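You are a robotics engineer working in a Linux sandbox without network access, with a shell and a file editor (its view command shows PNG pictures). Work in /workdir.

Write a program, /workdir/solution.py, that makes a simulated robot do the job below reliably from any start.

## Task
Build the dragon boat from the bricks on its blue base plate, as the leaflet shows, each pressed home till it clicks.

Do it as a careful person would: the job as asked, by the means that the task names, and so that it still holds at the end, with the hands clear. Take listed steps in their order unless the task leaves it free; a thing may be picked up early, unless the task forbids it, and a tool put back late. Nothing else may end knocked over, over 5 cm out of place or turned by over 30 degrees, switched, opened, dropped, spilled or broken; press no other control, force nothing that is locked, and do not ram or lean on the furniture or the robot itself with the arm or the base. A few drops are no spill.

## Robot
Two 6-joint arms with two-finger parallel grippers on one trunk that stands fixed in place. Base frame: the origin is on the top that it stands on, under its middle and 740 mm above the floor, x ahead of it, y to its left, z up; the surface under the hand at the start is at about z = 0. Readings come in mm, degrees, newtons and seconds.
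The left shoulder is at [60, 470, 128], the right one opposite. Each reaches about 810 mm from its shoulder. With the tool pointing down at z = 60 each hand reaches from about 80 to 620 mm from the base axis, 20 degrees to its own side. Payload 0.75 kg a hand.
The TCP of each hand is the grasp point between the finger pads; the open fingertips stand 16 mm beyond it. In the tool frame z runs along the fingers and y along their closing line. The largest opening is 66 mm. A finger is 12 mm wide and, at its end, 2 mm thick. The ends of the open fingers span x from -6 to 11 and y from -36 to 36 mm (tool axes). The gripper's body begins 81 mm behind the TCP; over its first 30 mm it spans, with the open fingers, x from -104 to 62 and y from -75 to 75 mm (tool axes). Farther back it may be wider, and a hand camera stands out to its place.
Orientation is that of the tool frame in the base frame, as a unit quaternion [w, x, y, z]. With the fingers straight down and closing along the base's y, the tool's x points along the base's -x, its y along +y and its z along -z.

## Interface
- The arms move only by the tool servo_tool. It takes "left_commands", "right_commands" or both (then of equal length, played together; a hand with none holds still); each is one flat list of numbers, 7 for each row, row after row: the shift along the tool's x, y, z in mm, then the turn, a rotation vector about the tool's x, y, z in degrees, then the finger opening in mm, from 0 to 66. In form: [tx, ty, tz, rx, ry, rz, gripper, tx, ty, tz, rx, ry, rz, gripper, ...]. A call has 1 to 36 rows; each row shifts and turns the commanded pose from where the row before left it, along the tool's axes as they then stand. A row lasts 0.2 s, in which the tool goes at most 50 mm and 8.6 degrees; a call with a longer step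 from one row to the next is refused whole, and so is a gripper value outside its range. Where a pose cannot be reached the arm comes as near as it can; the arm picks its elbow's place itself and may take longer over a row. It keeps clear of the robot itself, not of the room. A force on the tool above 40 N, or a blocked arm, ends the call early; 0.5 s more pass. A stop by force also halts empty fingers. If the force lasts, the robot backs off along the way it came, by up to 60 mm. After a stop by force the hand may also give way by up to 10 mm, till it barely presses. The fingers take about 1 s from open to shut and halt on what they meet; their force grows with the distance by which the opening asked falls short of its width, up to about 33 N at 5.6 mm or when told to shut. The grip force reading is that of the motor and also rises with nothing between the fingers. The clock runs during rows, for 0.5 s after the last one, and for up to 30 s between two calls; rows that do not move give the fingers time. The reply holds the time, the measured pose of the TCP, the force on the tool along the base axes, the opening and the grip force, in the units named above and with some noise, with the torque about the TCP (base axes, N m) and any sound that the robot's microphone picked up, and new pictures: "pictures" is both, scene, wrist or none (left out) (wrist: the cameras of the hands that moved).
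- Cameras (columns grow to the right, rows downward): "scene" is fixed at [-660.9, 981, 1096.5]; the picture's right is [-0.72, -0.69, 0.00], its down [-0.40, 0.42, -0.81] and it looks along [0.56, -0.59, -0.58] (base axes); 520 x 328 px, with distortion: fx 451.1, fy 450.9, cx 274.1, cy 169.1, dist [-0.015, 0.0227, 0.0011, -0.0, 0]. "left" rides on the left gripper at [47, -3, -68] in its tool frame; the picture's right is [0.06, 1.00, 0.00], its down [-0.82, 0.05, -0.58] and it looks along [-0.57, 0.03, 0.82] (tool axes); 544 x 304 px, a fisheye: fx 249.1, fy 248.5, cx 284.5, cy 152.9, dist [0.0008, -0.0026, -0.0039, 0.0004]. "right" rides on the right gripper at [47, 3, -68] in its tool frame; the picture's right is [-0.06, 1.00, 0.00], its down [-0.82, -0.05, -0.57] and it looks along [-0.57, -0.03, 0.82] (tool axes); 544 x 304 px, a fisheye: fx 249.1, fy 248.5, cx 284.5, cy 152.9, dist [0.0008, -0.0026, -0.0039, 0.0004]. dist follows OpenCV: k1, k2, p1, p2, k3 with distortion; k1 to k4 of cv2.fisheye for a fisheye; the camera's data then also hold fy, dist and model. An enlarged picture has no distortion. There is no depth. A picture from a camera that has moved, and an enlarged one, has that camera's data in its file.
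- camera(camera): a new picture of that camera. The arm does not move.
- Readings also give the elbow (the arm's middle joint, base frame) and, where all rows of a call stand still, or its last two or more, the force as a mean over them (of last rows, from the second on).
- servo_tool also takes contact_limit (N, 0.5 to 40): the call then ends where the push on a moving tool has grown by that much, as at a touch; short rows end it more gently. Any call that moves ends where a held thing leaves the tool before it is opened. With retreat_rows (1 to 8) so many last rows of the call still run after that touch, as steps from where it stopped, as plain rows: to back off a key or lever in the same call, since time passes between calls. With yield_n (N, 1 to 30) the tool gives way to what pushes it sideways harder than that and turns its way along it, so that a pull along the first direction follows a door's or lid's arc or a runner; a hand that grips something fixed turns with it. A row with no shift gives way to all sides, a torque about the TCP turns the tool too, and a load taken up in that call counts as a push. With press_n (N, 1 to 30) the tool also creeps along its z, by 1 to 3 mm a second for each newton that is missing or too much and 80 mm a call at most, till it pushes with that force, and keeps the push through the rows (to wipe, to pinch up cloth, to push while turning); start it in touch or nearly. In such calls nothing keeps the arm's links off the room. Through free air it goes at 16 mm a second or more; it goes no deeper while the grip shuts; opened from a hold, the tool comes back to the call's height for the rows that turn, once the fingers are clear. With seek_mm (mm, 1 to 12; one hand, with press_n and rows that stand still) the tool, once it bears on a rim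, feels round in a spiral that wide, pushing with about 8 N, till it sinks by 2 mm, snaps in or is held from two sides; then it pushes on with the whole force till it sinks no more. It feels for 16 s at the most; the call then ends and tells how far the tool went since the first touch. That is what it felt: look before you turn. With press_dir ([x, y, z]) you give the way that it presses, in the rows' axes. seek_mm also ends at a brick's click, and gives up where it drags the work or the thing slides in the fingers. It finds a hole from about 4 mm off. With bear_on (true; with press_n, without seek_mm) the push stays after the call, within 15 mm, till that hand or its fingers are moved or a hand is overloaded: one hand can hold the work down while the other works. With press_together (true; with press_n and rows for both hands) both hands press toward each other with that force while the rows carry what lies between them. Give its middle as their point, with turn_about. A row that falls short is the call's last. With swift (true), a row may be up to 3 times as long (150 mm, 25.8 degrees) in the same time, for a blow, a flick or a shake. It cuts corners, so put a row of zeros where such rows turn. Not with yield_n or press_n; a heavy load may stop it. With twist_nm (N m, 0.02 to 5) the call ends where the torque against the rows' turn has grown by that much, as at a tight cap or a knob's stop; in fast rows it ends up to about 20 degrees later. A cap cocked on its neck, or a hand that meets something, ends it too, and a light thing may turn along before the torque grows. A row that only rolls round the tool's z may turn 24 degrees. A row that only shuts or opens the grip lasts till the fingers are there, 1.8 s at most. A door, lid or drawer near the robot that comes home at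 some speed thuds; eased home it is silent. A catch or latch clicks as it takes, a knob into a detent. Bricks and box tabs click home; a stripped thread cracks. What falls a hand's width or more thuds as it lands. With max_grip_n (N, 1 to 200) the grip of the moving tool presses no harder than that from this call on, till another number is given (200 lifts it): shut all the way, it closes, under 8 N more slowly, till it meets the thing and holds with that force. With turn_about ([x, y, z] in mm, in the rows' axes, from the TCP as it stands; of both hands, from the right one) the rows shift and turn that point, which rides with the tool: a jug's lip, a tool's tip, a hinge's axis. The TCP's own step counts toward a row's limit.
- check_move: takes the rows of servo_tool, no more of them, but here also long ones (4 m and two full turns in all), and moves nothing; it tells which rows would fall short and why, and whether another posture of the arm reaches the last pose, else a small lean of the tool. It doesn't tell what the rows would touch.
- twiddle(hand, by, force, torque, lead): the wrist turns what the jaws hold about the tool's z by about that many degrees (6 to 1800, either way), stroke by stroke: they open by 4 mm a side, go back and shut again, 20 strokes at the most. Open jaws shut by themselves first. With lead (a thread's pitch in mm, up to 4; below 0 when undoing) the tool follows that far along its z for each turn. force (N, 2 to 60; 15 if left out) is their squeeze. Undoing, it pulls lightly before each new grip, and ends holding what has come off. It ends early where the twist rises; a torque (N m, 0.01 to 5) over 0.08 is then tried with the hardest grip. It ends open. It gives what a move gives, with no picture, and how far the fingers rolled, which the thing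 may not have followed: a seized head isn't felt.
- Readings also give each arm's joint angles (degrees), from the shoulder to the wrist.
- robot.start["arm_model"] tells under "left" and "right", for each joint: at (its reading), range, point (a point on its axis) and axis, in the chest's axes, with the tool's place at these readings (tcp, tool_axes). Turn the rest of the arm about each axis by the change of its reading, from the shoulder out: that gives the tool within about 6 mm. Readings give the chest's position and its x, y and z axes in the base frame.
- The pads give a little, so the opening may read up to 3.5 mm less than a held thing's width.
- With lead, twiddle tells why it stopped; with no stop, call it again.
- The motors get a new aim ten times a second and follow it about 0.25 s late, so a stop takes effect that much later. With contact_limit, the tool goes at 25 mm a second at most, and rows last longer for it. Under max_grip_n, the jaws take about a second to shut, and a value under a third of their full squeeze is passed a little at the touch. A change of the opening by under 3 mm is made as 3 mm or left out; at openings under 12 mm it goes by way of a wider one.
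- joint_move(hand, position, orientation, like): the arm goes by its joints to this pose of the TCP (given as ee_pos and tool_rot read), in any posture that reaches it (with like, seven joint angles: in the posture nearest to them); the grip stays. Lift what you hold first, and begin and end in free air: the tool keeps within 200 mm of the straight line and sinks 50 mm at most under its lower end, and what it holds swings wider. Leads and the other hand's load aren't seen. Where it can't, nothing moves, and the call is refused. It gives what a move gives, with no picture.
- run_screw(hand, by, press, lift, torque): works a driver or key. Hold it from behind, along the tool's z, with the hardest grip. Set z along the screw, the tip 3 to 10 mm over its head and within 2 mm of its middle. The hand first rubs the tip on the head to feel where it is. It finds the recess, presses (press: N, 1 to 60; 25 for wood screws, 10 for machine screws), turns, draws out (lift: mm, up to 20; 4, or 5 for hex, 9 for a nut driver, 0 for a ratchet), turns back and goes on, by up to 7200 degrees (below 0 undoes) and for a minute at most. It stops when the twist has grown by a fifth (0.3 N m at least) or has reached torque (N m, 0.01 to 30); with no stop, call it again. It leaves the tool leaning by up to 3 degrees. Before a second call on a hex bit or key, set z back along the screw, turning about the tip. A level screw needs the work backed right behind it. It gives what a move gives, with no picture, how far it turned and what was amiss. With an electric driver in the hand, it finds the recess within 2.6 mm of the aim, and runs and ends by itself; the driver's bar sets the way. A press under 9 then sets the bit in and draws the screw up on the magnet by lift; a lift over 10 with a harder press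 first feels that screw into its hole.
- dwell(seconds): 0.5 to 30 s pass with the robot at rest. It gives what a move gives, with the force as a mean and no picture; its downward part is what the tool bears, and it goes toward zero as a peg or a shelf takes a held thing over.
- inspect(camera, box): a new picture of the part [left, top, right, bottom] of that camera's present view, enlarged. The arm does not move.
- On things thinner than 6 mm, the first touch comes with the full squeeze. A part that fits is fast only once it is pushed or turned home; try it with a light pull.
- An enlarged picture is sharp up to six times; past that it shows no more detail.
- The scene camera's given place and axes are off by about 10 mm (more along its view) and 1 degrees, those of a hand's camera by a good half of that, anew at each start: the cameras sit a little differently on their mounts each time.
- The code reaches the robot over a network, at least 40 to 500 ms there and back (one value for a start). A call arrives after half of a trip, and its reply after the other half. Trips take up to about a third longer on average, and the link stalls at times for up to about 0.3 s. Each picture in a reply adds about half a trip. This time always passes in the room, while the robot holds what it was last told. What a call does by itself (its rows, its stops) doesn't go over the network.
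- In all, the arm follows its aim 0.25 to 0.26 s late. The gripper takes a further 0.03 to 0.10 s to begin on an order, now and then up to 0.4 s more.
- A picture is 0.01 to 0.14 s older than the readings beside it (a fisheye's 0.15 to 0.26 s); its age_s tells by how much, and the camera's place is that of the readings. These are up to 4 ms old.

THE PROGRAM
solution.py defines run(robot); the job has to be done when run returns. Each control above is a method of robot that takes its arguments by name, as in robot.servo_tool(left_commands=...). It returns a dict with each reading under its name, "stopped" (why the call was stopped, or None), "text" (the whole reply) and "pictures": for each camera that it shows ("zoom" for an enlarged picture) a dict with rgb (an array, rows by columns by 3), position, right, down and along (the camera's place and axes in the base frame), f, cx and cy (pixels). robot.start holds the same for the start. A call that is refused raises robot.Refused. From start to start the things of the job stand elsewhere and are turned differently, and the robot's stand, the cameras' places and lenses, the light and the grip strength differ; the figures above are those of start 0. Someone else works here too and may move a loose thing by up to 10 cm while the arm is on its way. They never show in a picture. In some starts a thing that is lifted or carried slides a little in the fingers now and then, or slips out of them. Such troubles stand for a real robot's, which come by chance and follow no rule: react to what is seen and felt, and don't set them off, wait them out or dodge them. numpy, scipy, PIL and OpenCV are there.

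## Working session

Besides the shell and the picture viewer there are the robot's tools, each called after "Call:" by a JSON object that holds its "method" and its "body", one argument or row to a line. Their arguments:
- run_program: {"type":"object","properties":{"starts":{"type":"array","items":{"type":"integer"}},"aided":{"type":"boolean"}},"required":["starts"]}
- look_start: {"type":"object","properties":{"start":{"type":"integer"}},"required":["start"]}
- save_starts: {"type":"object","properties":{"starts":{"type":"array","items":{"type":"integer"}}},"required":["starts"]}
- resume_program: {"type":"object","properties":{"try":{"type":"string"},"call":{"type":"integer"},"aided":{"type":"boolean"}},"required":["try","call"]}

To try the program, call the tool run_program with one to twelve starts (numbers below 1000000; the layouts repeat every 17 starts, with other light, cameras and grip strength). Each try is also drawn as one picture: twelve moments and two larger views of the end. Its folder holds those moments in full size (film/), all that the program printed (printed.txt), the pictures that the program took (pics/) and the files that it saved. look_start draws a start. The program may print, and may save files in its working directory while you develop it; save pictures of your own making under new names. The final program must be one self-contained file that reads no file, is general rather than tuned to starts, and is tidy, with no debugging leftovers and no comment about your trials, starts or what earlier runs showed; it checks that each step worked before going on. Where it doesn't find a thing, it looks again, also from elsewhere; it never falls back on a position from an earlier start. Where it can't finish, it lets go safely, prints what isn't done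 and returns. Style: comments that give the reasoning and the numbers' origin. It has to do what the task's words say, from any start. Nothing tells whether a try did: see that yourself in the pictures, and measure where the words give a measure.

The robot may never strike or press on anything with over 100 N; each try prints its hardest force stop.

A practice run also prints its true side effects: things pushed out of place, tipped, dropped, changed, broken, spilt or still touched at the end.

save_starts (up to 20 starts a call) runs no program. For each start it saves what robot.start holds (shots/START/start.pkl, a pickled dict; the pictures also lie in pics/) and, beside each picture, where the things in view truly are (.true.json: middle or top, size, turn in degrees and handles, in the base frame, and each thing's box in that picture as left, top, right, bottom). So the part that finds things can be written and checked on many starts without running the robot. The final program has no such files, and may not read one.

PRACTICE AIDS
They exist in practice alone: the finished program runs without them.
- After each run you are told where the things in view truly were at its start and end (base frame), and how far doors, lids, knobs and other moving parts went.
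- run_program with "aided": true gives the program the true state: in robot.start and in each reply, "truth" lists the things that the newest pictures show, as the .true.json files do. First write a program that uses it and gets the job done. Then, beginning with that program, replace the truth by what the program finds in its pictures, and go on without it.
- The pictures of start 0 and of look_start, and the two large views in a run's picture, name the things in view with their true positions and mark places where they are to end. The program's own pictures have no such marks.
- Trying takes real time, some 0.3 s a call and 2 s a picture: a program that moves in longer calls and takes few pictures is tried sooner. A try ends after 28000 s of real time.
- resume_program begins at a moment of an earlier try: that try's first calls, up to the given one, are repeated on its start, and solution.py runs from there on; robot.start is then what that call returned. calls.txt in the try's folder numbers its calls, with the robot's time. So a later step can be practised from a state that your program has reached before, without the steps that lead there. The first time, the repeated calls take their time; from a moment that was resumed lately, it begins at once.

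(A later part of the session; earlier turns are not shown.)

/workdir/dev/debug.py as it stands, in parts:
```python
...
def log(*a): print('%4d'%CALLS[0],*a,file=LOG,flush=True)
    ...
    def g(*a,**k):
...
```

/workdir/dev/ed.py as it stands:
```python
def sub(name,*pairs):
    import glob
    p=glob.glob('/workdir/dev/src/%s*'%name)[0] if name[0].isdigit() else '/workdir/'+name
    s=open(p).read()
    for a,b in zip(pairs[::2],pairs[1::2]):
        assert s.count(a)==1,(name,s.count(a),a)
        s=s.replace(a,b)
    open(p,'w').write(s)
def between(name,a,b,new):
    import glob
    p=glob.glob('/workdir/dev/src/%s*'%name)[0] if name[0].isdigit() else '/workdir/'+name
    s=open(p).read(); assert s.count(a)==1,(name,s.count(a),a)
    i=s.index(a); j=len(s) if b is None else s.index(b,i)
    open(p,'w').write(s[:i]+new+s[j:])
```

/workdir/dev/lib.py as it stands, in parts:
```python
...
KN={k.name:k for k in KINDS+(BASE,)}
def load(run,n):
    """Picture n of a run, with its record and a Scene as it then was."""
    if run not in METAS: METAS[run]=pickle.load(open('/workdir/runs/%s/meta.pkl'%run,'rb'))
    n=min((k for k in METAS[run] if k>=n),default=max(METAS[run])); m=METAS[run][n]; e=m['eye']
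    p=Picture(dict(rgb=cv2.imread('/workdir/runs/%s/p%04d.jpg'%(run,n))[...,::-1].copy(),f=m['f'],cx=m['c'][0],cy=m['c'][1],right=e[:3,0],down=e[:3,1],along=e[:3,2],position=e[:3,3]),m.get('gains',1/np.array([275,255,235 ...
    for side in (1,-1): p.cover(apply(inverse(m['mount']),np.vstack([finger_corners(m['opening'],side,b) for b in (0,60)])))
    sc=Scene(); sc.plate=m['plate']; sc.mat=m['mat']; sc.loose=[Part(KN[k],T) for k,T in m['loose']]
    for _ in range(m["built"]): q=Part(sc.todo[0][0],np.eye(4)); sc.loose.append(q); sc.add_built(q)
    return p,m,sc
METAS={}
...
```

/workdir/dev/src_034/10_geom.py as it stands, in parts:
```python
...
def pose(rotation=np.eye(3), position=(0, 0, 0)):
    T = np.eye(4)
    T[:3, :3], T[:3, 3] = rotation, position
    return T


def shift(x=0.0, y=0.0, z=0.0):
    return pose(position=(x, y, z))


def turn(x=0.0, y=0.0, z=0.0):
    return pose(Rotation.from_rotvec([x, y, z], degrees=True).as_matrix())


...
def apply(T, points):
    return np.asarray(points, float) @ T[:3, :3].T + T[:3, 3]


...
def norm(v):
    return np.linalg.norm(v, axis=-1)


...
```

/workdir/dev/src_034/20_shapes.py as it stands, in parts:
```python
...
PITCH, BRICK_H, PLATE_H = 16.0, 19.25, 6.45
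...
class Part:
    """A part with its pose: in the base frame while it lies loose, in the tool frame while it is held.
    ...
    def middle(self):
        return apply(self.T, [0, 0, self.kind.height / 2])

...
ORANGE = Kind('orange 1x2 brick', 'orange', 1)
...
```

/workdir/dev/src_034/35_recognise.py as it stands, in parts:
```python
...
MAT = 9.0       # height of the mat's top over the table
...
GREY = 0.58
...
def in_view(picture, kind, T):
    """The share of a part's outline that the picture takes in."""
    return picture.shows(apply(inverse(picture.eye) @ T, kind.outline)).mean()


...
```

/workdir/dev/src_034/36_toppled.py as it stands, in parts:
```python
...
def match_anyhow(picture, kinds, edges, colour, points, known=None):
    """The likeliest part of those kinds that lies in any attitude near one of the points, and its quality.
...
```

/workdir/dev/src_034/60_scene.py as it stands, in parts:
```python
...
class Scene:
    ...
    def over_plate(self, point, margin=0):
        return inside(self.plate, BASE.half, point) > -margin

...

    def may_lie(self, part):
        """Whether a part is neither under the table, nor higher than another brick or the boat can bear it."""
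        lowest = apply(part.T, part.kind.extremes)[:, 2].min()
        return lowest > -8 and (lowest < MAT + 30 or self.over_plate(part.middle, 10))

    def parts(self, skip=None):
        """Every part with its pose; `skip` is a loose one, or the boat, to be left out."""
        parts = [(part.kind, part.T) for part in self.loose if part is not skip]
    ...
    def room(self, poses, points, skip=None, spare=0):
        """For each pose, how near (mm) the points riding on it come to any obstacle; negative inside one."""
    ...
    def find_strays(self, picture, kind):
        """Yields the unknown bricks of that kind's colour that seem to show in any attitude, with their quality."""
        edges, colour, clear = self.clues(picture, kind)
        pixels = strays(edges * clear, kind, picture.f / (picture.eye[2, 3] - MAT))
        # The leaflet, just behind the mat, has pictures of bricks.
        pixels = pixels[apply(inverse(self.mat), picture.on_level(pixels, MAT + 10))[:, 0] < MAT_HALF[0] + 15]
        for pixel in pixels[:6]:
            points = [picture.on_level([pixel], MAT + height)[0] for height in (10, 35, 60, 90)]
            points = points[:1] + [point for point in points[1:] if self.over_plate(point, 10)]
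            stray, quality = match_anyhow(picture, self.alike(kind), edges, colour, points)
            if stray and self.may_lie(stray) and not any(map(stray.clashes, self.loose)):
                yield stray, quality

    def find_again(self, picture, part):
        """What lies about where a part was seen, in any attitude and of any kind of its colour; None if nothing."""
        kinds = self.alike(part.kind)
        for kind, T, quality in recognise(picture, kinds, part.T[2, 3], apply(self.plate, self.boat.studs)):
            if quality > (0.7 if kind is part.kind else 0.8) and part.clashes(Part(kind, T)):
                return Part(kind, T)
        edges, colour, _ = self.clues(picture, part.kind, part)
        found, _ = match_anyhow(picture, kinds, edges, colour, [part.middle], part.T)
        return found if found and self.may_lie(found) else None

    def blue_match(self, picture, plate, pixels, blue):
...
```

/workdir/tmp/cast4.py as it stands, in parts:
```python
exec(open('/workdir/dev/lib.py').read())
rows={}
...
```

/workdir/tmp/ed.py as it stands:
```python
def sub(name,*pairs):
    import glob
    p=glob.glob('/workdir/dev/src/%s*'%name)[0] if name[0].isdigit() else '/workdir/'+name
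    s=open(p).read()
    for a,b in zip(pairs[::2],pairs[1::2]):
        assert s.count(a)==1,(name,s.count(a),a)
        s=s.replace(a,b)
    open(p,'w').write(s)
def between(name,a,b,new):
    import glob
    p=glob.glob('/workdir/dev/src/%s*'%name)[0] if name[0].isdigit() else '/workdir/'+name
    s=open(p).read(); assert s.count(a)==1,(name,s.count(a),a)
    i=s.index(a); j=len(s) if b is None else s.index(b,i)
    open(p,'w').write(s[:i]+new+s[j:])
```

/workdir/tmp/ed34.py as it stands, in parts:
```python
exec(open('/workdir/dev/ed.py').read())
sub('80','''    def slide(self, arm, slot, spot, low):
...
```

View /workdir/tmp/a.png

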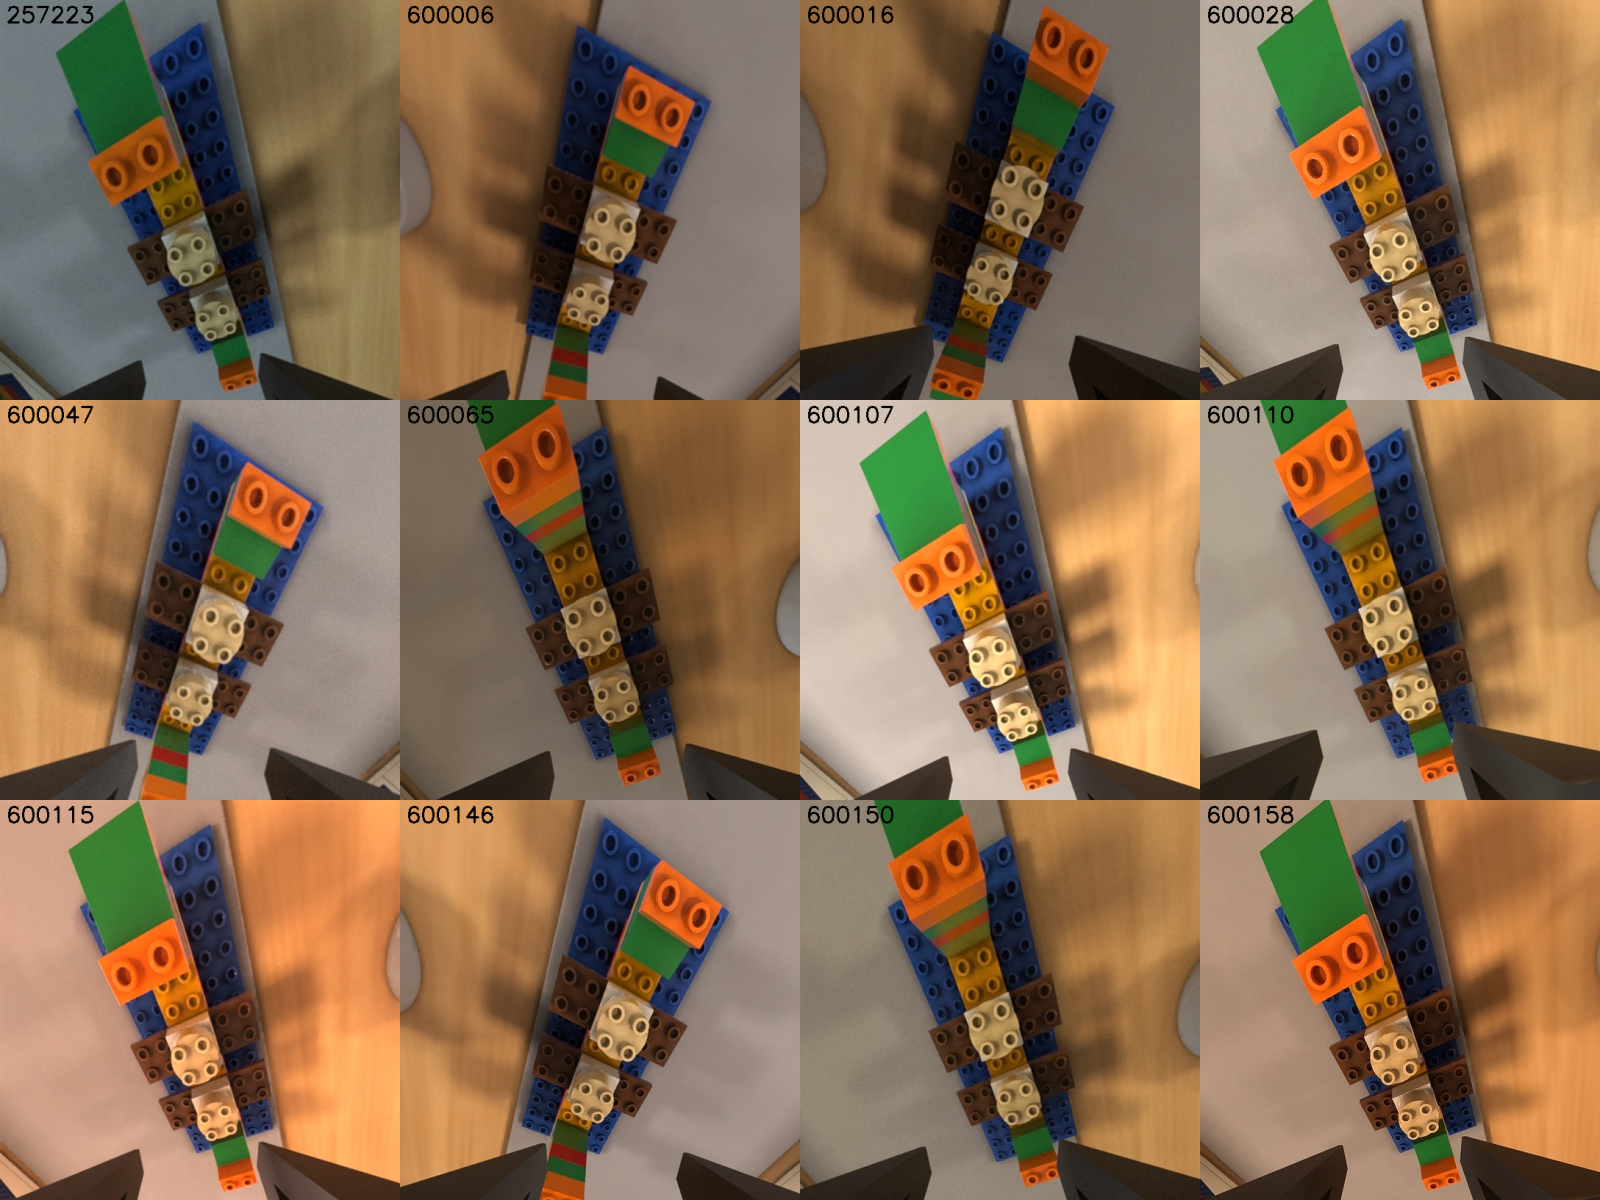

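```bash
cd /workdir && for s in 600028:593:612 600110:650:672 600115:588:606; do IFS=: read a b c <<< $s; echo $a; awk -v b=$b -v c=$c '$1>=b && $1<=c' runs/042_start$a/log.txt | cut -c1-190; done; cat dev/src/36_toppled.py
```

```text
600028
 593     held [-1.   0.1  1.6 -0.2 -0.1] q 0.81 g 30.0
 593 press right beige round brick
 597     rel [ 1.8  0.3 28.6  0.3 -0.1 -0. ] hand [-1.1  0.1  1.5 -0.1  0.2] q 0.90 0.89 plate [220.6  -0.7   8.9 -88.9]
 600     rel [0.6 0.8 8.2 0.1 0.3 0.3] hand [-1.1  0.1  1.5 -0.2  0.2] q 0.89 0.90 plate [220.4  -0.7   9.1 -89.1]
 601    bear 6.0 [ 2.   1.1  4.1 -0.1] [ 0.4 -0.4  6.8]
 601    touch F [0.4, -0.4, 6.8]
 602     rel [1.7 0.9 4.2 0.1 0.4 0. ] hand [-1.1  0.1  1.4  0.2  0.3] q 0.90 0.89 plate [220.6  -0.9   9.2 -89.1]
 602    bear 6.0 [1.7 0.9 4.2 0. ] [ 0.4 -0.4  6.8]
 603    send servo_tool t1238 ['heard: pop']
 603    rub * [-2.6 -1.4] -> [ 0.3  0.4  3.  -0. ] lead [ 0.5 -0.  -0.3] F [ 1.3 -0.1  7.9]
 604    send servo_tool t1240 ['heard: click']
 604    push 14 F [-1.2, -2.4, 15.7] [-0.  -0.  -0.4 -0. ] fast 14 t1240
 605    send servo_tool t1242 ['heard: click']
 605    push 20 F [-0.9, -3.7, 19.3] [-0.1  0.  -0.9  0. ] fast 15 t1242
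 611   BUILT 15 [ 0.  -0.   0.  -0.4  0.2  0.5] fast 15 t1252 0.92
 611 take right green 2x2 brick [452.6  53.2   9.3] studs [-0. -0.  1.] yaw 108 tilt -30 rel -30
600110
 653     held [-0.2 -0.1 -1.3 -0.2  0. ] q 0.82 g 30.1
 653 press right beige round brick
 658     rel [ 2.6  0.4 31.   1.   0.   0.1] hand [-0.2 -0.  -1.1 -0.2  0. ] q 0.75 0.89 plate [216.7  -3.7   8.5 -89.6]
 660     rel [ 0.8 -0.3  8.3  0.6  0.1  0.2] hand [-0.2 -0.1 -1.2 -0.1  0.1] q 0.80 0.89 plate [217.1  -3.7   8.9 -89.6]
 661    send servo_tool t1364 ['heard: pop']
 662    bear 6.0 [ 1.2 -0.4  2.8  0.1] [0.  1.9 7.3]
 662    touch F [0.0, 1.9, 7.3]
 663     rel [0.5 0.  3.1 0.3 0.1 0.2] hand [-0.1 -0.1 -1.2 -0.  -0. ] q 0.85 0.89 plate [216.8  -4.1   8.7 -89.7]
 664    send servo_tool t1367 ['heard: click, click']
 664    push 14 F [-0.6, -2.4, 17.1] [-0.1 -0.1 -0.   0. ] fast 15 t1367
 670   BUILT 15 [ 0.1 -0.   0.1 -0.   0.1  0. ] fast 15 t1377 0.89
 670 take left green 2x2 brick [445.8 214.7   6.5] studs [ 0. -0.  1.] yaw 5 tilt 0 rel -0
600115
 590     held [ 1.4 -0.  -0.8  0.5  0. ] q 0.82 g 30.3
 590 press right beige round brick
 594     rel [ 2.3  0.5 31.7  0.6 -0.2 -0.1] hand [ 1.4 -0.1 -0.8  0.5  0.1] q 0.81 0.88 plate [211.6  -0.7   9.4 -90.5]
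 596     rel [ 1.4 -0.7  8.1  0.3 -0.   0.2] hand [ 1.4 -0.1 -0.8  0.4  0.1] q 0.83 0.88 plate [211.8  -0.5   9.5 -90.6]
 597    send servo_tool t1274 ['heard: pop']
 598    bear 6.0 [1.  0.  3.1 0.2] [0.3 2.  6.6]
 598    touch F [0.3, 2.0, 6.6]
 599     rel [ 0.   0.1  3.1  0.2  0.5 -0.1] hand [ 1.4 -0.  -0.9  0.8  0.1] q 0.79 0.85 plate [211.6  -1.3   9.5 -90.5]
 600    send servo_tool t1278 ['heard: click, click']
 600    push 14 F [-2.1, -5.3, 16.1] [-0.3  0.2 -0.4 -0.1] fast 15 t1278
 606   BUILT 15 [ 0.  -0.1  0.1 -0.3  0.1  0.2] fast 15 t1289 0.90
 606 take right green 2x2 brick [438.3  -7.7   7.7] studs [0. 0. 1.] yaw 164 tilt -15 rel -15


# ---------------------------------------------------------------- bricks that do not stand upright

def edge_map(picture):
    """The picture's edges as complex numbers: their strength (0 to 1), and twice the angle of their
    normal, so that light-to-dark and dark-to-light are alike."""
    levels = np.log(picture.levels[..., :3])
    du, dv = (cv2.Sobel(levels, cv2.CV_32F, *order) / 8 for order in ((1, 0), (0, 1)))
    doubled = ((du + 1j * dv) ** 2).mean(2)
    return doubled / (np.abs(doubled) + 0.02 ** 2) * picture.free


def blur(values, sigma):
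    return cv2.GaussianBlur(values.real, (0, 0), sigma) + 1j * cv2.GaussianBlur(values.imag, (0, 0), sigma)


def grown(mask, pixels):
    return cv2.dilate(mask.astype(np.uint8), np.ones((2 * pixels + 1,) * 2)) > 0


def outline_mask(picture, kind, T):
    """The pixels that a part at that pose (base frame) covers."""
    mask = np.zeros_like(picture.free)
    stud = np.vstack([RING * STUD_R, RING * STUD_R - [0, 0, STUD_H]])
    for points in (kind.corners, *(top + stud for top in kind.studs)):
        hull = cv2.convexHull(np.clip(picture.pixels(apply(T, points)), -9000, 9000).round().astype(np.int32))
        cv2.fillConvexPoly(mask, hull, 1)
    return mask > 0


def likeness(picture, mask, scale):
    """How much more (-1 to 1) each pixel's tint is like that within the mask than like any found round it,
    beyond a stud's height. `scale` is in pixels a mm."""
    rgb = picture.levels[..., :3] - 30
    tint = rgb / rgb.sum(2, keepdims=True)
    around = tint[grown(mask, int(9 * scale)) & ~grown(mask, int(6 * scale))]
    own = norm(tint - np.median(tint[mask], 0))
    other = np.min([norm(tint - sample) for sample in around[::len(around) // 40 + 1]], 0)
    return (other - own) / (other + own + 0.03) * picture.free


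def strays(edges, kind, scale):
    """Pixels round which edges run in more than one direction, as a brick's do and a wood grain's or the
    mat's do not; the likeliest first. `scale` is in pixels a mm."""
    cornered = cv2.GaussianBlur(np.abs(edges), (0, 0), 9 * scale) - np.abs(blur(edges, 9 * scale))
    # Spread over the brick's length, its two ends and all between them make one peak.
    cornered = cv2.GaussianBlur(cornered * (cornered > 0.04), (0, 0), 0.6 * kind.half[0] * scale)
    v, u = np.nonzero((cornered == cv2.dilate(cornered, np.ones((int(36 * scale),) * 2))) & (cornered > 0.01))
    return np.c_[u, v][np.argsort(-cornered[v, u])]


def sides(kind, count=160):
    """Attitudes that turn each side of a part toward -z, about 16 degrees apart; like sides are left out."""
    steps = np.arange(count) + 0.5
    polar, azimuth = np.degrees(np.arccos(1 - 2 * steps / count)), steps * 137.5 % 360   # a Fibonacci spiral
    return [turn(y=180 - p) @ turn(z=-a) for p, a in zip(polar, azimuth) if a < 360 / len(kind.turns)]


def rough_poses(picture, kind, edges, point, count=24):
    """The poses (camera's frame) within 20 mm of a point at which the kind's edges meet most of those given."""
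    sight = pose(Rotation.align_vectors([point], [[0, 0, 1]])[0].as_matrix(), point)
    scale, size = picture.f / point[2], len(edges)
    shifts = np.round(np.mgrid[-20:21:2, -20:21:2].reshape(2, -1).T * scale).astype(int)
    edges = np.pad(blur(edges, 1.1 * scale), size).ravel()
    rolls = np.array([turn(z=a) for a in range(0, 360, 10)])
    found = []
    for side in sides(kind):
        poses = sight @ rolls @ side @ shift(z=-kind.height / 2)
        index = visible_edges(picture, kind, poses[0])
        index = index[~kind.bright[index].any(1) | (index % 3 == 0)][::2]
        here, ahead = (picture.project(points @ poses[:, :3, :3].transpose(0, 2, 1) + poses[:, None, :3, 3])
                       for points in (kind.points[index], (kind.points + 0.1 * kind.along)[index]))
        cells = (np.clip(here, -size / 2, 1.5 * size).round().astype(int) + size) @ [1, 3 * size]
        normals = -(unit(ahead - here) @ [1, -1j]) ** 2
        # An edge that is not there counts against a pose, or the side with most edges would always win.
        scores = (edges[cells[:, None] + (shifts @ [1, 3 * size])[:, None]] @ normals[..., None])[..., 0].real
        scores -= 0.15 * len(index)
        for roll in np.argsort(-scores.max(1))[:3]:
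            found.append((scores[roll].max(), shift(*shifts[scores[roll].argmax()] / scale) @ poses[roll]))
    return [T for _, T in sorted(found, key=lambda entry: -entry[0])[:count]]


def match_anyhow(picture, kinds, edges, colour, points, known=None):
    """The likeliest part of those kinds that lies in any attitude near one of the points, and its quality.

    The first kind is the one expected, perhaps at a `known` pose, and wins a tie. `colour` marks the
    pixels that may be its own.
    """
    camera, found = inverse(picture.eye), []
    guesses = [(kind, T) for kind, point in itertools.product(kinds, points)
               for T in rough_poses(picture, kind, edges, apply(camera, point))]
    for kind, T in guesses + ([] if known is None else [(kinds[0], camera @ known)]):
        T, quality = fit(picture, kind, T, (10,) * 6, (2.5, 2, 1.5, 1.0, 0.7, 0.5))
        part, index = Part(kind, picture.eye @ T), visible_edges(picture, kind, T)
        # Seen edge-on, a thin plate is hardly more than two straight lines, and those are easily met.
        edge_on = kind is BROWN and not kind.bright[index].any()
        if quality > (0.78 if edge_on else 0.63) and in_view(picture, kind, part.T) > 0.9:
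            mask = outline_mask(picture, kind, part.T)
            # A wrong pose finds up to 45 % of its edges by chance; what it finds beyond that counts.
            merit = (quality - 0.45) * len(index) * (1.15 if kind is kinds[0] else 1)
            if colour[mask].mean() > 0.5:
                found.append((merit, part, quality, mask, picture.f / T[2, 3]))
    if not found:
        return None, 0
    # Edges alone hardly tell at which end the studs are; the area of its colour that a pose takes in does.
    *_, mask, scale = max(found, key=lambda entry: entry[0])
    own = likeness(picture, mask, scale)
    _, part, quality, mask, _ = max(found, key=lambda entry: entry[0] + 0.25 * own[entry[3]].sum() / scale ** 2)
    # The table's grain has edges too, and much the colour of some bricks; but it has the same tint all round.
    return (part, quality) if quality + 0.3 * own[mask].mean() > 0.68 else (None, 0)
```

```bash
cd /workdir && for d in runs/02[89]* runs/03[02]* runs/042*; do awk -v d=$(basename $d) '/BUILT/{n=$3} /heard.*pop/{print d, "after #" n, $0; print "      prev:", p} {p=$0}' $d/log.txt | cut -c1-170; done; sed -n '/^def leaflet_slots/,/^$/p;/^LEAFLET/,/^$/p' dev/src/20_shapes.py
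```

```text
028_start19 after #7  422    send servo_tool t956 ['heard: pop']
      prev:  419    push 14 F [-0.9, -3.6, 14.8] [-0.1  0.5 -0.5  0.1] fast 8 t950
028_start20 after #15  789    send servo_tool t1794 ['heard: pop']
      prev:  786   again green 2x2 brick [277.2 -38.9  26.4] [-0.4 -0.7 -0.6] -> ('green 2x2 brick', array([277.3, -38. ,  26.6]), array([-0.4, -0.7, -0.6]))
028_start33 after #14 1066    send servo_tool t2653 ['heard: pop, click']
      prev: 1065    bear 6.0 [2.  0.  3.9 0.3] [-0.9  0.2  6.6]
028_start42 after #8  552    send servo_tool t1161 ['heard: pop']
      prev:  550    push 20 F [-1.2, 3.5, 21.2] [0.1 0.1 0.2 0. ] fast 9 t1158
029_start51 after #13  760    send servo_tool t1787 ['heard: pop']
      prev:  759    bear 6.0 [ 2.3 -0.   3.7  0.2] [0.3 4.4 8.7]
029_start92 after #16  802    send servo_tool t1620 ['heard: click, pop']
      prev:  801    rub   [1.7 0.5] -> [-0.3 -0.   2.6 -0.1] lead [-0.2 -0.3  0.2] F [ 0.4 -0.2  4.1]
030_start63 after #19  757    send servo_tool t1507 ['heard: pop']
      prev:  755    push 14 F [0.2, 1.3, 17.9] [ 0.5 -0.3 -0.  -0.2] fast 20 t1503
030_start67 after #13  778    send servo_tool t1664 ['heard: pop']
      prev:  777     rel [ 1.8  0.3  6.8  0.2 -0.1 -0.2] hand [-0.1  0.   0.5 -0.2  0. ] q 0.73 0.87 plate [193.4 -39.    9.1 -90.1]
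030_start67 after #14  852    send servo_tool t1819 ['heard: pop, click']
      prev:  851    rub * [-2.3 -1.1] -> [1.3 0.7 3.8 0.2] lead [ 0.8 -0.5 -0.3] F [ 2.  -0.7  7.7]
032_start20001 after #13  557    send servo_tool t1166 ['heard: pop']
      prev:  556    bear 6.0 [2.9 0.5 3.8 0.1] [-0.7 -0.1  8.4]
032_start20001 after #13  558    send servo_tool t1169 ['heard: pop, click, click']
      prev:  557    rub * [-3.8 -0.7] -> [ 0.2 -0.5  3.3 -0.1] lead [0.1 0.5 0.2] F [0.5 0.6 2.4]
032_start60005 after #15  610    send servo_tool t1338 ['heard: pop']
      prev:  609 take right green 2x2 brick [303.7  46.4   8.4] studs [ 0. -0.  1.] yaw -1 tilt -0 rel -0
042_start600028 after #14  603    send servo_tool t1238 ['heard: pop']
      prev:  602    bear 6.0 [1.7 0.9 4.2 0. ] [ 0.4 -0.4  6.8]
042_start600110 after #14  661    send servo_tool t1364 ['heard: pop']
      prev:  660     rel [ 0.8 -0.3  8.3  0.6  0.1  0.2] hand [-0.2 -0.1 -1.2 -0.1  0.1] q 0.80 0.89 plate [217.1  -3.7   8.9 -89.6]
042_start600115 after #14  597    send servo_tool t1274 ['heard: pop']
      prev:  596     rel [ 1.4 -0.7  8.1  0.3 -0.   0.2] hand [ 1.4 -0.1 -0.8  0.4  0.1] q 0.83 0.88 plate [211.8  -0.5   9.5 -90.6]
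LEAFLET = ((RED4, 2), (RED2, 6), (RED4, 8),
           (YELLOW, 1), (YELLOW, 5), (YELLOW, 9),
           (BROWN, 4), (BROWN, 7),
           (GREEN, 1), (WHITE, 4), (WHITE, 7), (GREEN, 11),
           (SLOPE2, 1), (ROUND, 4), (ROUND, 7), (GREEN, 11),
           (ORANGE, 1), (RED3, 11),
           (SLOPE3, 11),
           (ORANGE, 11))

def leaflet_slots():
    """Each brick with its pose in the plate's frame."""
    tops, slots = np.full(BASE.columns, PLATE_H), []
    for kind, first in LEAFLET:
        width, yaw = (2, 90) if kind is BROWN else (kind.columns, 0)
        level = tops[first:first + width].max()
        tops[first:first + width] = level + kind.height
        slots.append((kind, flat((first + (width - BASE.columns) / 2) * PITCH, 0, level, yaw)))
    return slots
```

```bash
cd /workdir && cat > tmp/rnd.py <<'E'
import glob,re,numpy as np,sys
np.set_printoptions(precision=1,suppress=True,linewidth=200)
rows=[]
for d in sorted(sum((glob.glob('runs/%s*'%r) for r in sys.argv[1:]),[])):
    cur=None
    for l in open(d+'/log.txt'):
        w=l.split()
        if len(w)<2: continue
        if w[1]=='press': cur=dict(kind=' '.join(w[3:]),run=d[5:],n=w[0],rels=[],t=None,pops=0,rubs=0,popat=''); rows.append(cur)
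        if not cur: continue
        if w[1]=='rel': cur['rels'].append(np.array(l[l.index('[')+1:l.index(']')].split(),float))
        if w[1]=='touch' and cur['t'] is None: cur['t']=len(cur['rels'])
        if w[1]=='rub': cur['rubs']+=1
        if w[1]=='send' and 'pop' in l: cur['pops']+=1; cur['popat']+='T' if cur['t'] is None else 'R'
        if w[1]=='BUILT': cur=None
R=[r for r in rows if r['t'] and len(r['rels'])>r['t']]
for kind in sorted({r['kind'] for r in R}):
    S=[r for r in R if r['kind']==kind]; A=np.array([r['rels'][r['t']][:3] for r in S])
    print(kind,len(S),'pops',sum(r['pops']>0 for r in S),'rubs %.1f'%np.mean([r['rubs'] for r in S]),'after touch',A.mean(0),A.std(0),'caught at once %.2f'%np.mean([r['rubs']==0 for r in S]))
S=[r for r in R if 'round' in r['kind']]
for lo,hi in ((0,.5),(.5,1),(1,1.5),(1.5,2),(2,2.5),(2.5,9)):
    Q=[r for r in S if lo<=np.linalg.norm(r['rels'][r['t']][:2])<hi]
    if Q: print(lo,hi,len(Q),'z',np.percentile([r['rels'][r['t']][2] for r in Q],[0,25,50,75,100]),'pops',[r['popat'] for r in Q if r['pops']],'rubs %.1f'%np.mean([r['rubs'] for r in Q]))
for r in S:
    if r['pops']: print(r['run'],r['n'],r['popat'],r['rels'][r['t']-1],r['rels'][r['t']])
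E
python tmp/rnd.py 028 029 030 032 042; grep -n -i "round" dev/src/20_shapes.py; grep -n "STUD_H\b.*=" dev/src/20_shapes.py | head -3
```

```text
beige round brick 113 pops 8 rubs 0.9 after touch [1.3 0.1 3.6] [1.  0.5 0.6] caught at once 0.35
brown 2x6 plate 114 pops 1 rubs 1.7 after touch [ 1.5 -0.1  4. ] [0.8 0.6 0.3] caught at once 0.09
green 2x2 brick 170 pops 1 rubs 1.4 after touch [ 1.4 -0.   3.8] [0.7 0.6 0.4] caught at once 0.13
green 2x2 slope 57 pops 0 rubs 2.3 after touch [1.6 0.2 4.2] [0.7 0.6 0.6] caught at once 0.05
green 2x3 slope 56 pops 0 rubs 1.8 after touch [ 1.4 -0.2  3.9] [0.8 0.6 0.4] caught at once 0.18
orange 1x2 brick 112 pops 2 rubs 1.6 after touch [-1.4 -0.1  3.6] [0.9 0.7 0.5] caught at once 0.07
red 2x2 brick 58 pops 0 rubs 1.4 after touch [2.  0.1 4.1] [0.8 0.6 0.4] caught at once 0.07
red 2x3 brick 56 pops 0 rubs 1.2 after touch [ 1.2 -0.2  3.6] [0.6 0.5 0.4] caught at once 0.20
red 2x4 brick 115 pops 0 rubs 2.1 after touch [ 1.6 -0.1  4.1] [0.9 0.6 0.3] caught at once 0.10
white 2x2 brick 114 pops 0 rubs 1.5 after touch [1.4 0.1 4.2] [0.7 0.6 0.4] caught at once 0.12
yellow 2x4 brick 171 pops 0 rubs 2.0 after touch [1.8 0.  4.1] [0.8 0.5 0.2] caught at once 0.05
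0 0.5 32 z [2.6 2.7 2.9 3.1 3.5] pops ['T'] rubs 0.0
0.5 1 9 z [2.7 2.8 2.9 3.  3.3] pops ['T', 'T'] rubs 0.3
1 1.5 13 z [2.2 3.9 4.  4.1 4.2] pops [] rubs 1.2
1.5 2 28 z [3.5 3.9 4.  4.1 4.2] pops ['R', 'R'] rubs 1.3
2 2.5 12 z [3.6 3.7 4.  4.1 4.3] pops ['R', 'R'] rubs 1.1
2.5 9 19 z [3.7 4.  4.1 4.1 4.3] pops ['RR'] rubs 1.6
028_start33 1056 R [ 2.1 -0.3  8.3 -0.1 -0.1 -0.1] [ 2.   0.   3.9 -0.   0.1  0.3]
029_start51 751 R [ 2.6  0.6  7.2  0.4 -0.2  0.1] [ 2.3 -0.   3.7 -0.1 -0.   0.2]
030_start67 769 T [ 1.8  0.3  6.8  0.2 -0.1 -0.2] [ 0.7 -0.   2.9  0.1  0.1 -0.2]
030_start67 842 R [ 0.5  0.4  8.  -0.   0.2 -0. ] [ 1.4  0.7  3.9 -0.   0.1  0. ]
032_start20001 548 RR [ 0.3  0.3  7.6  0.1  0.2 -0. ] [ 2.9  0.5  3.8 -0.2 -0.2  0.1]
042_start600028 593 R [0.6 0.8 8.2 0.1 0.3 0.3] [1.7 0.9 4.2 0.1 0.4 0. ]
042_start600110 653 T [ 0.8 -0.3  8.3  0.6  0.1  0.2] [0.5 0.  3.1 0.3 0.1 0.2]
042_start600115 590 T [ 1.4 -0.7  8.1  0.3 -0.   0.2] [ 0.   0.1  3.1  0.2  0.5 -0.1]
11:RING = np.array([turn(z=angle)[:3, 0] for angle in np.arange(14) * 360 / 14])     # points round a unit circle
59:            # Seen from the side or from behind, the rounded rim is an outline; these normals face only such views.
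124:        if form == 'round':
164:ROUND = Kind('beige round brick', 'beige', 2, form='round')
167:KINDS = (RED4, RED3, RED2, YELLOW, BROWN, GREEN, WHITE, ROUND, SLOPE2, SLOPE3, ORANGE)
175:           (SLOPE2, 1), (ROUND, 4), (ROUND, 7), (GREEN, 11),
6:STUD_H, STUD_R, HOLE_R = 4.3, 4.62, 2.93
```

```bash
cd /workdir && python - <<'E'
exec(open('/workdir/dev/ed.py').read())
sub('36', 'def match_anyhow(picture, kinds, edges, colour, points, known=None):', 'def match_anyhow(picture, kinds, edges, colour, points, may_lie, known=None):',
'''    pixels that may be its own.
''', '''    pixels that may be its own, and `may_lie` tells whether a part can be where it seems to be.
''', "and in_view(picture, kind, part.T) > 0.9:", "and in_view(picture, kind, part.T) > 0.9 and may_lie(part):")
sub('60', '''        """Whether a part is neither under the table, nor higher than another brick or the boat can bear it."""
        lowest = apply(part.T, part.kind.extremes)[:, 2].min()
        return lowest > -8 and (lowest < MAT + 30 or self.over_plate(part.middle, 10))
''', '''        """Whether a part rests on the table, the mat, another brick or the boat, as far as one picture tells
        heights: to about 8 mm."""
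        lowest = apply(part.T, part.kind.extremes)[:, 2].min()
        borne = any(other.kind is not part.kind and norm(other.middle - part.middle) < 50 for other in self.loose)
        return lowest > -8 and (lowest < MAT + 8 + BRICK_H * borne or self.over_plate(part.middle, 10))
''', '''edges, colour, points)
            if stray and self.may_lie(stray) and not any''', '''edges, colour, points, self.may_lie)
            if stray and not any''', '''        found, _ = match_anyhow(picture, kinds, edges, colour, [part.middle], part.T)
        return found if found and self.may_lie(found) else None
''', '''        return match_anyhow(picture, kinds, edges, colour, [part.middle], self.may_lie, part.T)[0]
''')
E
sed -n 1,12p dev/src/20_shapes.py; sed -n '/^class Part/,/^$/p' dev/src/20_shapes.py; sed -n '/^class Part/,$p' dev/src/20_shapes.py | head -22; for d in runs/0[234]*; do s=${d##*start}; if [ $((s%17)) = 7 ] && [ -f $d/meta.pkl ]; then echo -n "$(basename $d) "; grep "again orange" $d/log.txt | tail -n 30 | awk -F'->' '{print $2}' | grep -E "array\(\[ *1[345].*-2[789]" | tail -1; fi; done
```

```text
# ---------------------------------------------------------------- bricks
# Sizes as measured in enlarged hand-camera pictures.
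PITCH, BRICK_H, PLATE_H = 16.0, 19.25, 6.45
STUD_H, STUD_R, HOLE_R = 4.3, 4.62, 2.93
WALL, TUBE_RADII = 2.9, (4.7, 6.55)     # of the hollow underside
SEAM = 0.25         # each wall stands this much inside the stud grid
SLOPE_LIP = 6.5     # height of a sloped brick's low end
UP, SIDEWAYS = np.array([0.0, 0, 1]), ((1, 0, 0), (-1, 0, 0), (0, 1, 0), (0, -1, 0))
RING = np.array([turn(z=angle)[:3, 0] for angle in np.arange(14) * 360 / 14])     # points round a unit circle

class Part:
    """A part with its pose: in the base frame while it lies loose, in the tool frame while it is held.
    `doubts` counts the pictures in a row that did not show it so in the hand."""

class Part:
    """A part with its pose: in the base frame while it lies loose, in the tool frame while it is held.
    `doubts` counts the pictures in a row that did not show it so in the hand."""

    def __init__(self, kind, T):
        self.kind, self.T, self.doubts = kind, T, 0

    @property
    def middle(self):
        return apply(self.T, [0, 0, self.kind.height / 2])

    def clashes(self, other):
        """Whether the two take up the same room, and so are one brick. The slimmest is 16 mm wide."""
        return norm(self.middle - other.middle) < 14 or any(
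            a.kind.holds(apply(inverse(a.T), b.middle)) for a, b in ((self, other), (other, self)))


BASE = Kind('blue base plate', 'blue', 14, 6, PLATE_H)
RED4, RED3, RED2 = (Kind(f'red 2x{n} brick', 'red', n) for n in (4, 3, 2))
YELLOW = Kind('yellow 2x4 brick', 'yellow', 4)
BROWN = Kind('brown 2x6 plate', 'brown', 6, height=PLATE_H)
GREEN = Kind('green 2x2 brick', 'green', 2)
021_start24  (array([ 144.8, -283.4,    8.2]), array([ 1., -0.,  0.]))
024_start41  (array([ 144.4, -285.1,    8.1]), array([ 1. , -0. ,  0.1]))
027_start58  ('orange 1x2 brick', array([ 145.3, -285.1,    6.9]), array([-1. ,  0.1, -0. ]))
028_start58  ('orange 1x2 brick', array([ 145.1, -284.9,    8.4]), array([-1. ,  0.1,  0. ]))
028_start75  ('orange 1x2 brick', array([ 145. , -284.5,    8.1]), array([-1. ,  0.1,  0. ]))
029_start92  ('orange 1x2 brick', array([ 144.7, -285.5,    7.7]), array([-1. ,  0.1,  0. ]))
030_start109  ('orange 1x2 brick', array([ 144.3, -285.4,    7.6]), array([-1. ,  0.1, -0. ]))
032_start50004  ('orange 1x2 brick', array([ 144.9, -284.7,    7.8]), array([-1. ,  0.1, -0. ]))
042_start600107  ('orange 1x2 brick', array([ 144.9, -284.8,    8.3]), array([-1. ,  0.1, -0. ]))
042_start600158  ('orange 1x2 brick', array([ 144.9, -285.5,    8. ]), array([-1. ,  0.1, -0. ]))
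```

```bash
cd /workdir && python - <<'E'
exec(open('/workdir/dev/ed.py').read())
sub('60', '''    def may_lie(self, part):
        """Whether a part rests on the table, the mat, another brick or the boat, as far as one picture tells
        heights: to about 8 mm."""
        lowest = apply(part.T, part.kind.extremes)[:, 2].min()
        borne = any(other.kind is not part.kind and norm(other.middle - part.middle) < 50 for other in self.loose)
        return lowest > -8 and (lowest < MAT + 8 + BRICK_H * borne or self.over_plate(part.middle, 10))
''', '''    def may_lie(self, part, skip=None):
        """Whether a part rests on the table, the mat, the boat or a brick other than `skip`, as far as one
        picture tells heights: to about 8 mm."""
        lowest = apply(part.T, part.kind.extremes)[:, 2].min()
        return lowest > -8 and (lowest < MAT + 8 or self.over_plate(part.middle, 10)
                                or self.room([part.T], part.kind.outline, skip)[0] < 8)
''', '[part.middle], self.may_lie, part.T)[0]', '[part.middle], lambda new: self.may_lie(new, part), part.T)[0]')
E
cat > tmp/or1.py <<'E'
import sys
src=open('/workdir/dev/lib.py').read()
if sys.argv[1]=='old': src=src.replace('dev/src/','dev/src_034/')
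exec(src)
import collections
from multiprocessing import Pool
TRUE=np.array([144.9,-285.1,8.])
def grade(q):
    if q is None: return 'none'
    if norm((q.middle-TRUE)*[1,1,.5])>8: return 'far' if norm(q.middle-TRUE)>60 else 'off'
    return 'good' if q.T[0,2]<-0.85 else 'turned'
def job(run):
    out=[]; M=pickle.load(open('/workdir/runs/%s/meta.pkl'%run,'rb')); METAS[run]=M; g={}
    for side in ('left','right'):
        p=load(run,[n for n in sorted(M) if M[n]['side']==side][0])[0]; rgb=np.float32(p.rgb[p.free>0]); s=np.ptp(rgb,axis=1)/(rgb.max(1)+1); g[side]=GREY/np.median(rgb[s<=np.median(s)],0)
    first=next(n for n in sorted(M) if M[n]['mat'] is not None); lastn=min([n for n in M if M[n]['load'] and 'orange' in M[n]['load'][0] and norm(M[n]['tool'][:2,3]-TRUE[:2])<40]+[9999])
    T0=pose(np.array([[0,0,-1],[0,1,0],[1,0,0.]])@turn(z=90)[:3,:3],TRUE+[9.6,0,0])
    for n in sorted(M):
        if not 55<n<lastn or M[n]['load']: continue
        M[n]['gains']=g[M[n]['side']]
        if norm(M[n]['tool'][:2,3]-TRUE[:2])>200 or M[n]['tool'][2,3]<35: continue
        p,m,sc=load(run,n)
        if in_view(p,ORANGE,T0)<0.99: continue
        ref=M[max(n,first)]; sc.mat=ref['mat']; sc.loose=[Part(KN[k],T) for k,T in ref['loose']]
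        sc.loose=[q for q in sc.loose if not(q.kind is ORANGE and norm(q.middle[:2]-TRUE[:2])<50)]
        found=[q for q,_ in sc.find_strays(p,ORANGE)]
        out.append((run,n,round(p.eye[2,3]),[grade(q) for q in found] or ['none']))
    return out
runs='027_start58 028_start75 029_start92 030_start109 032_start50004 042_start600107 042_start600158'.split()
with Pool(2) as P: R=sum(P.map(job,runs),[])
print(sys.argv[1],len(R),collections.Counter(x for r in R for x in r[3]))
for run in runs: print(run,' '.join('%d(%d):%s'%(n,z,'+'.join(gr)) for r,n,z,gr in R if r==run))
E
export OMP_NUM_THREADS=1; time python tmp/or1.py old; python tmp/or1.py new
```

```text
old 53 Counter({'good': 43, 'off': 20, 'none': 6, 'turned': 2})
027_start58 68(268):off+good 70(265):good 92(220):good+off 95(180):good
028_start75 70(270):off+good+good 73(268):good 93(162):off 95(183):off 799(146):good 804(130):good
029_start92 69(269):off+good+good 71(267):good 89(183):good 186(269):good+good 188(268):off+good+good 897(138):good 903(117):turned
030_start109 67(268):off+good+good 69(267):good 87(178):good 806(127):off 811(108):off
032_start50004 66(268):off+good 68(265):good 86(217):good 763(162):good 769(170):good 776(164):good+good 783(151):off 792(149):off 801(129):off 807(130):off 810(108):turned 817(268):good 819(184):none 821(129):good 824(107):good
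042_start600107 73(269):good+good 76(268):none 100(182):none 327(269):good 874(137):none 879(120):none
042_start600158 68(269):off+good+good 70(265):good 88(246):off+good 712(180):good 718(178):good+good 725(169):none 734(110):off 741(145):off 891(144):good 894(122):off
new 53 Counter({'good': 45, 'off': 15, 'none': 6, 'turned': 2})
027_start58 68(268):good 70(265):good 92(220):good+off 95(180):good
028_start75 70(270):good+good 73(268):good 93(162):off 95(183):off 799(146):good 804(130):good
029_start92 69(269):off+good+good 71(267):good 89(183):good 186(269):good+good 188(268):off+good+good 897(138):good 903(117):turned
030_start109 67(268):off+good+good 69(267):good 87(178):good 806(127):off 811(108):off
032_start50004 66(268):good 68(265):good 86(217):good 763(162):good 769(170):good 776(164):good+good 783(151):off 792(149):off 801(129):off 807(130):off 810(108):turned 817(268):good+good 819(184):none 821(129):good 824(107):good
042_start600107 73(269):good+good 76(268):none 100(182):none 327(269):good 874(137):none 879(120):none
042_start600158 68(269):good+good 70(265):good 88(246):good+good 712(180):good 718(178):good+good 725(169):none 734(110):off 741(145):off 891(144):good 894(122):off
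real	0m49.817s
user	1m28.690s
sys	0m1.593s
```

```bash
cd /workdir && grep -E "again orange|take.*orange|search|!!" runs/032_start50004/log.txt | cut -c1-175 | head -24; cat > tmp/or2.py <<'E'
exec(open('/workdir/tmp/or1.py').read().replace("""found=[q for q,_ in sc.find_strays(p,ORANGE)]""","""found=[]; rng=np.random.default_rng(n)
        for k in range(3):
            part=Part(ORANGE,shift(*rng.normal(0,2.5,3))@T0@turn(*rng.normal(0,5,3))); sc.loose.append(part); found.append(sc.find_again(p,part)); sc.loose.remove(part)"""))
E
export OMP_NUM_THREADS=1; python tmp/or2.py old | sed 's/good/g/g'; python tmp/or2.py new | sed 's/good/g/g'
```

```text
  86   again orange 1x2 brick [ 151.8 -298.    46.2] [-0.1 -1.  -0. ] -> ('orange 1x2 brick', array([ 144.3, -300.4,   42.3]), array([-0.1, -0.8, -0.6]))
 631 take left orange 1x2 brick [176.2 325.9   8.9] studs [-0. -0.  1.] yaw 136 tilt 15 rel 15
 655 take left orange 1x2 brick [205.1 159.6   9.6] studs [-0.  0.  1.] yaw -120 tilt -0 rel -0
 760 take right orange 1x2 brick [ 145.1 -292.9   48.2] studs [-0.1 -0.8 -0.6] yaw -5 tilt 0 rel 128
 763   again orange 1x2 brick [ 144.3 -300.4   42.3] [-0.1 -0.8 -0.6] -> ('orange 1x2 brick', array([ 143.4, -300.6,   46.7]), array([0.1, 0.9, 0.5]))
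 763   !! take the orange 1x2 brick looks otherwise from close by
 766 take right orange 1x2 brick [ 142.5 -309.1   42.3] studs [0.1 0.9 0.5] yaw 174 tilt 38 rel -25
 769   again orange 1x2 brick [ 143.4 -300.6   46.7] [0.1 0.9 0.5] -> ('orange 1x2 brick', array([ 144.2, -282.5,   36. ]), array([ 0.1,  0.9, -0.4]))
 769   !! take the orange 1x2 brick looks otherwise from close by
 773 take right orange 1x2 brick [ 143.6 -291.2   40.2] studs [ 0.1  0.9 -0.4] yaw -6 tilt 20 rel -96
 776   again orange 1x2 brick [ 144.2 -282.5   36. ] [ 0.1  0.9 -0.4] -> ('orange 1x2 brick', array([ 144.9, -284.6,   31.2]), array([-0.1, -1. ,  0.2]))
 776   !! take the orange 1x2 brick looks otherwise from close by
 779 take right orange 1x2 brick [ 145.6 -275.2   29. ] studs [-0.1 -1.   0.2] yaw -6 tilt -0 rel -77
 783   again orange 1x2 brick [ 144.9 -284.6   31.2] [-0.1 -1.   0.2] -> ('orange 1x2 brick', array([ 146.5, -280.6,   30.6]), array([-0. , -0.8,  0.5]))
 783   !! take the orange 1x2 brick looks otherwise from close by
 788 take right orange 1x2 brick [ 146.5 -272.5   25.4] studs [-0.  -0.8  0.5] yaw -6 tilt 0 rel -57
 792   again orange 1x2 brick [ 146.5 -280.6   30.6] [-0.  -0.8  0.5] -> ('orange 1x2 brick', array([ 147.1, -279.2,   28.9]), array([-0. , -0.9,  0.4]))
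 810   !! take the orange 1x2 brick is not where it was seen
 814 search ['orange 1x2 brick'] [ 147.7 -280.3   27.9]
 819   again orange 1x2 brick [ 145.4 -286.    10.5] [-1.   0.1 -0. ] -> ('orange 1x2 brick', array([ 145.8, -284.3,    7.4]), array([-1. ,  0.1, -0. ]))
 819   searched []
 819 take right orange 1x2 brick [ 155.3 -285.2    7.6] studs [-1.   0.1 -0. ] yaw 6 tilt -0 rel 91
 821   again orange 1x2 brick [ 145.8 -284.3    7.4] [-1.   0.1 -0. ] -> ('orange 1x2 brick', array([ 144.9, -284.7,    7.8]), array([-1. ,  0.1, -0. ]))
 840 take right orange 1x2 brick [ 189.8 -202.9   16.8] studs [ 0.5 -0.9 -0. ] yaw 30 tilt 38 rel -52
old 53 Counter({'g': 149, 'none': 8, 'turned': 2})
027_start58 68(268):g+g+g 70(265):none+g+g 92(220):g+g+g 95(180):g+g+g
028_start75 70(270):g+g+turned 73(268):g+g+g 93(162):g+g+g 95(183):g+g+g 799(146):g+g+g 804(130):g+g+g
029_start92 69(269):none+g+g 71(267):g+g+g 89(183):g+g+g 186(269):g+g+g 188(268):g+g+g 897(138):g+g+g 903(117):g+g+g
030_start109 67(268):g+g+g 69(267):g+g+g 87(178):g+g+g 806(127):g+g+g 811(108):g+g+g
032_start50004 66(268):g+g+g 68(265):g+g+g 86(217):none+g+g 763(162):g+g+g 769(170):g+g+g 776(164):g+g+g 783(151):g+g+g 792(149):none+g+g 801(129):g+g+g 807(130):g+g+g 810(108):g+g+g 817(268):none+none+none 819(184):g+g+g 821(129):g+g+g 824(107):g+g+g
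042_start600107 73(269):g+g+g 76(268):g+g+g 100(182):g+g+g 327(269):g+g+g 874(137):g+g+g 879(120):g+g+g
042_start600158 68(269):g+g+g 70(265):g+g+g 88(246):g+g+g 712(180):g+g+g 718(178):g+g+g 725(169):g+g+g 734(110):g+g+g 741(145):g+g+none 891(144):g+g+turned 894(122):g+g+g
new 53 Counter({'g': 155, 'turned': 3, 'off': 1})
027_start58 68(268):g+g+g 70(265):g+g+g 92(220):g+g+g 95(180):g+g+g
028_start75 70(270):g+g+turned 73(268):g+g+g 93(162):g+g+g 95(183):g+g+g 799(146):g+g+g 804(130):g+g+g
029_start92 69(269):g+g+g 71(267):g+g+g 89(183):g+g+g 186(269):g+g+g 188(268):g+g+g 897(138):g+g+g 903(117):g+g+g
030_start109 67(268):g+g+g 69(267):g+g+g 87(178):g+g+g 806(127):g+g+g 811(108):g+g+g
032_start50004 66(268):g+g+g 68(265):g+g+g 86(217):off+g+g 763(162):g+g+g 769(170):g+g+g 776(164):g+g+g 783(151):g+g+g 792(149):g+g+g 801(129):g+g+g 807(130):g+g+g 810(108):g+g+g 817(268):g+g+g 819(184):g+g+g 821(129):g+g+g 824(107):g+g+g
042_start600107 73(269):g+g+g 76(268):g+g+g 100(182):g+g+g 327(269):g+g+g 874(137):g+g+g 879(120):g+g+g
042_start600158 68(269):g+g+g 70(265):g+g+g 88(246):g+g+g 712(180):g+g+g 718(178):g+g+g 725(169):g+g+g 734(110):g+g+g 741(145):g+g+turned 891(144):g+g+turned 894(122):g+g+g
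```

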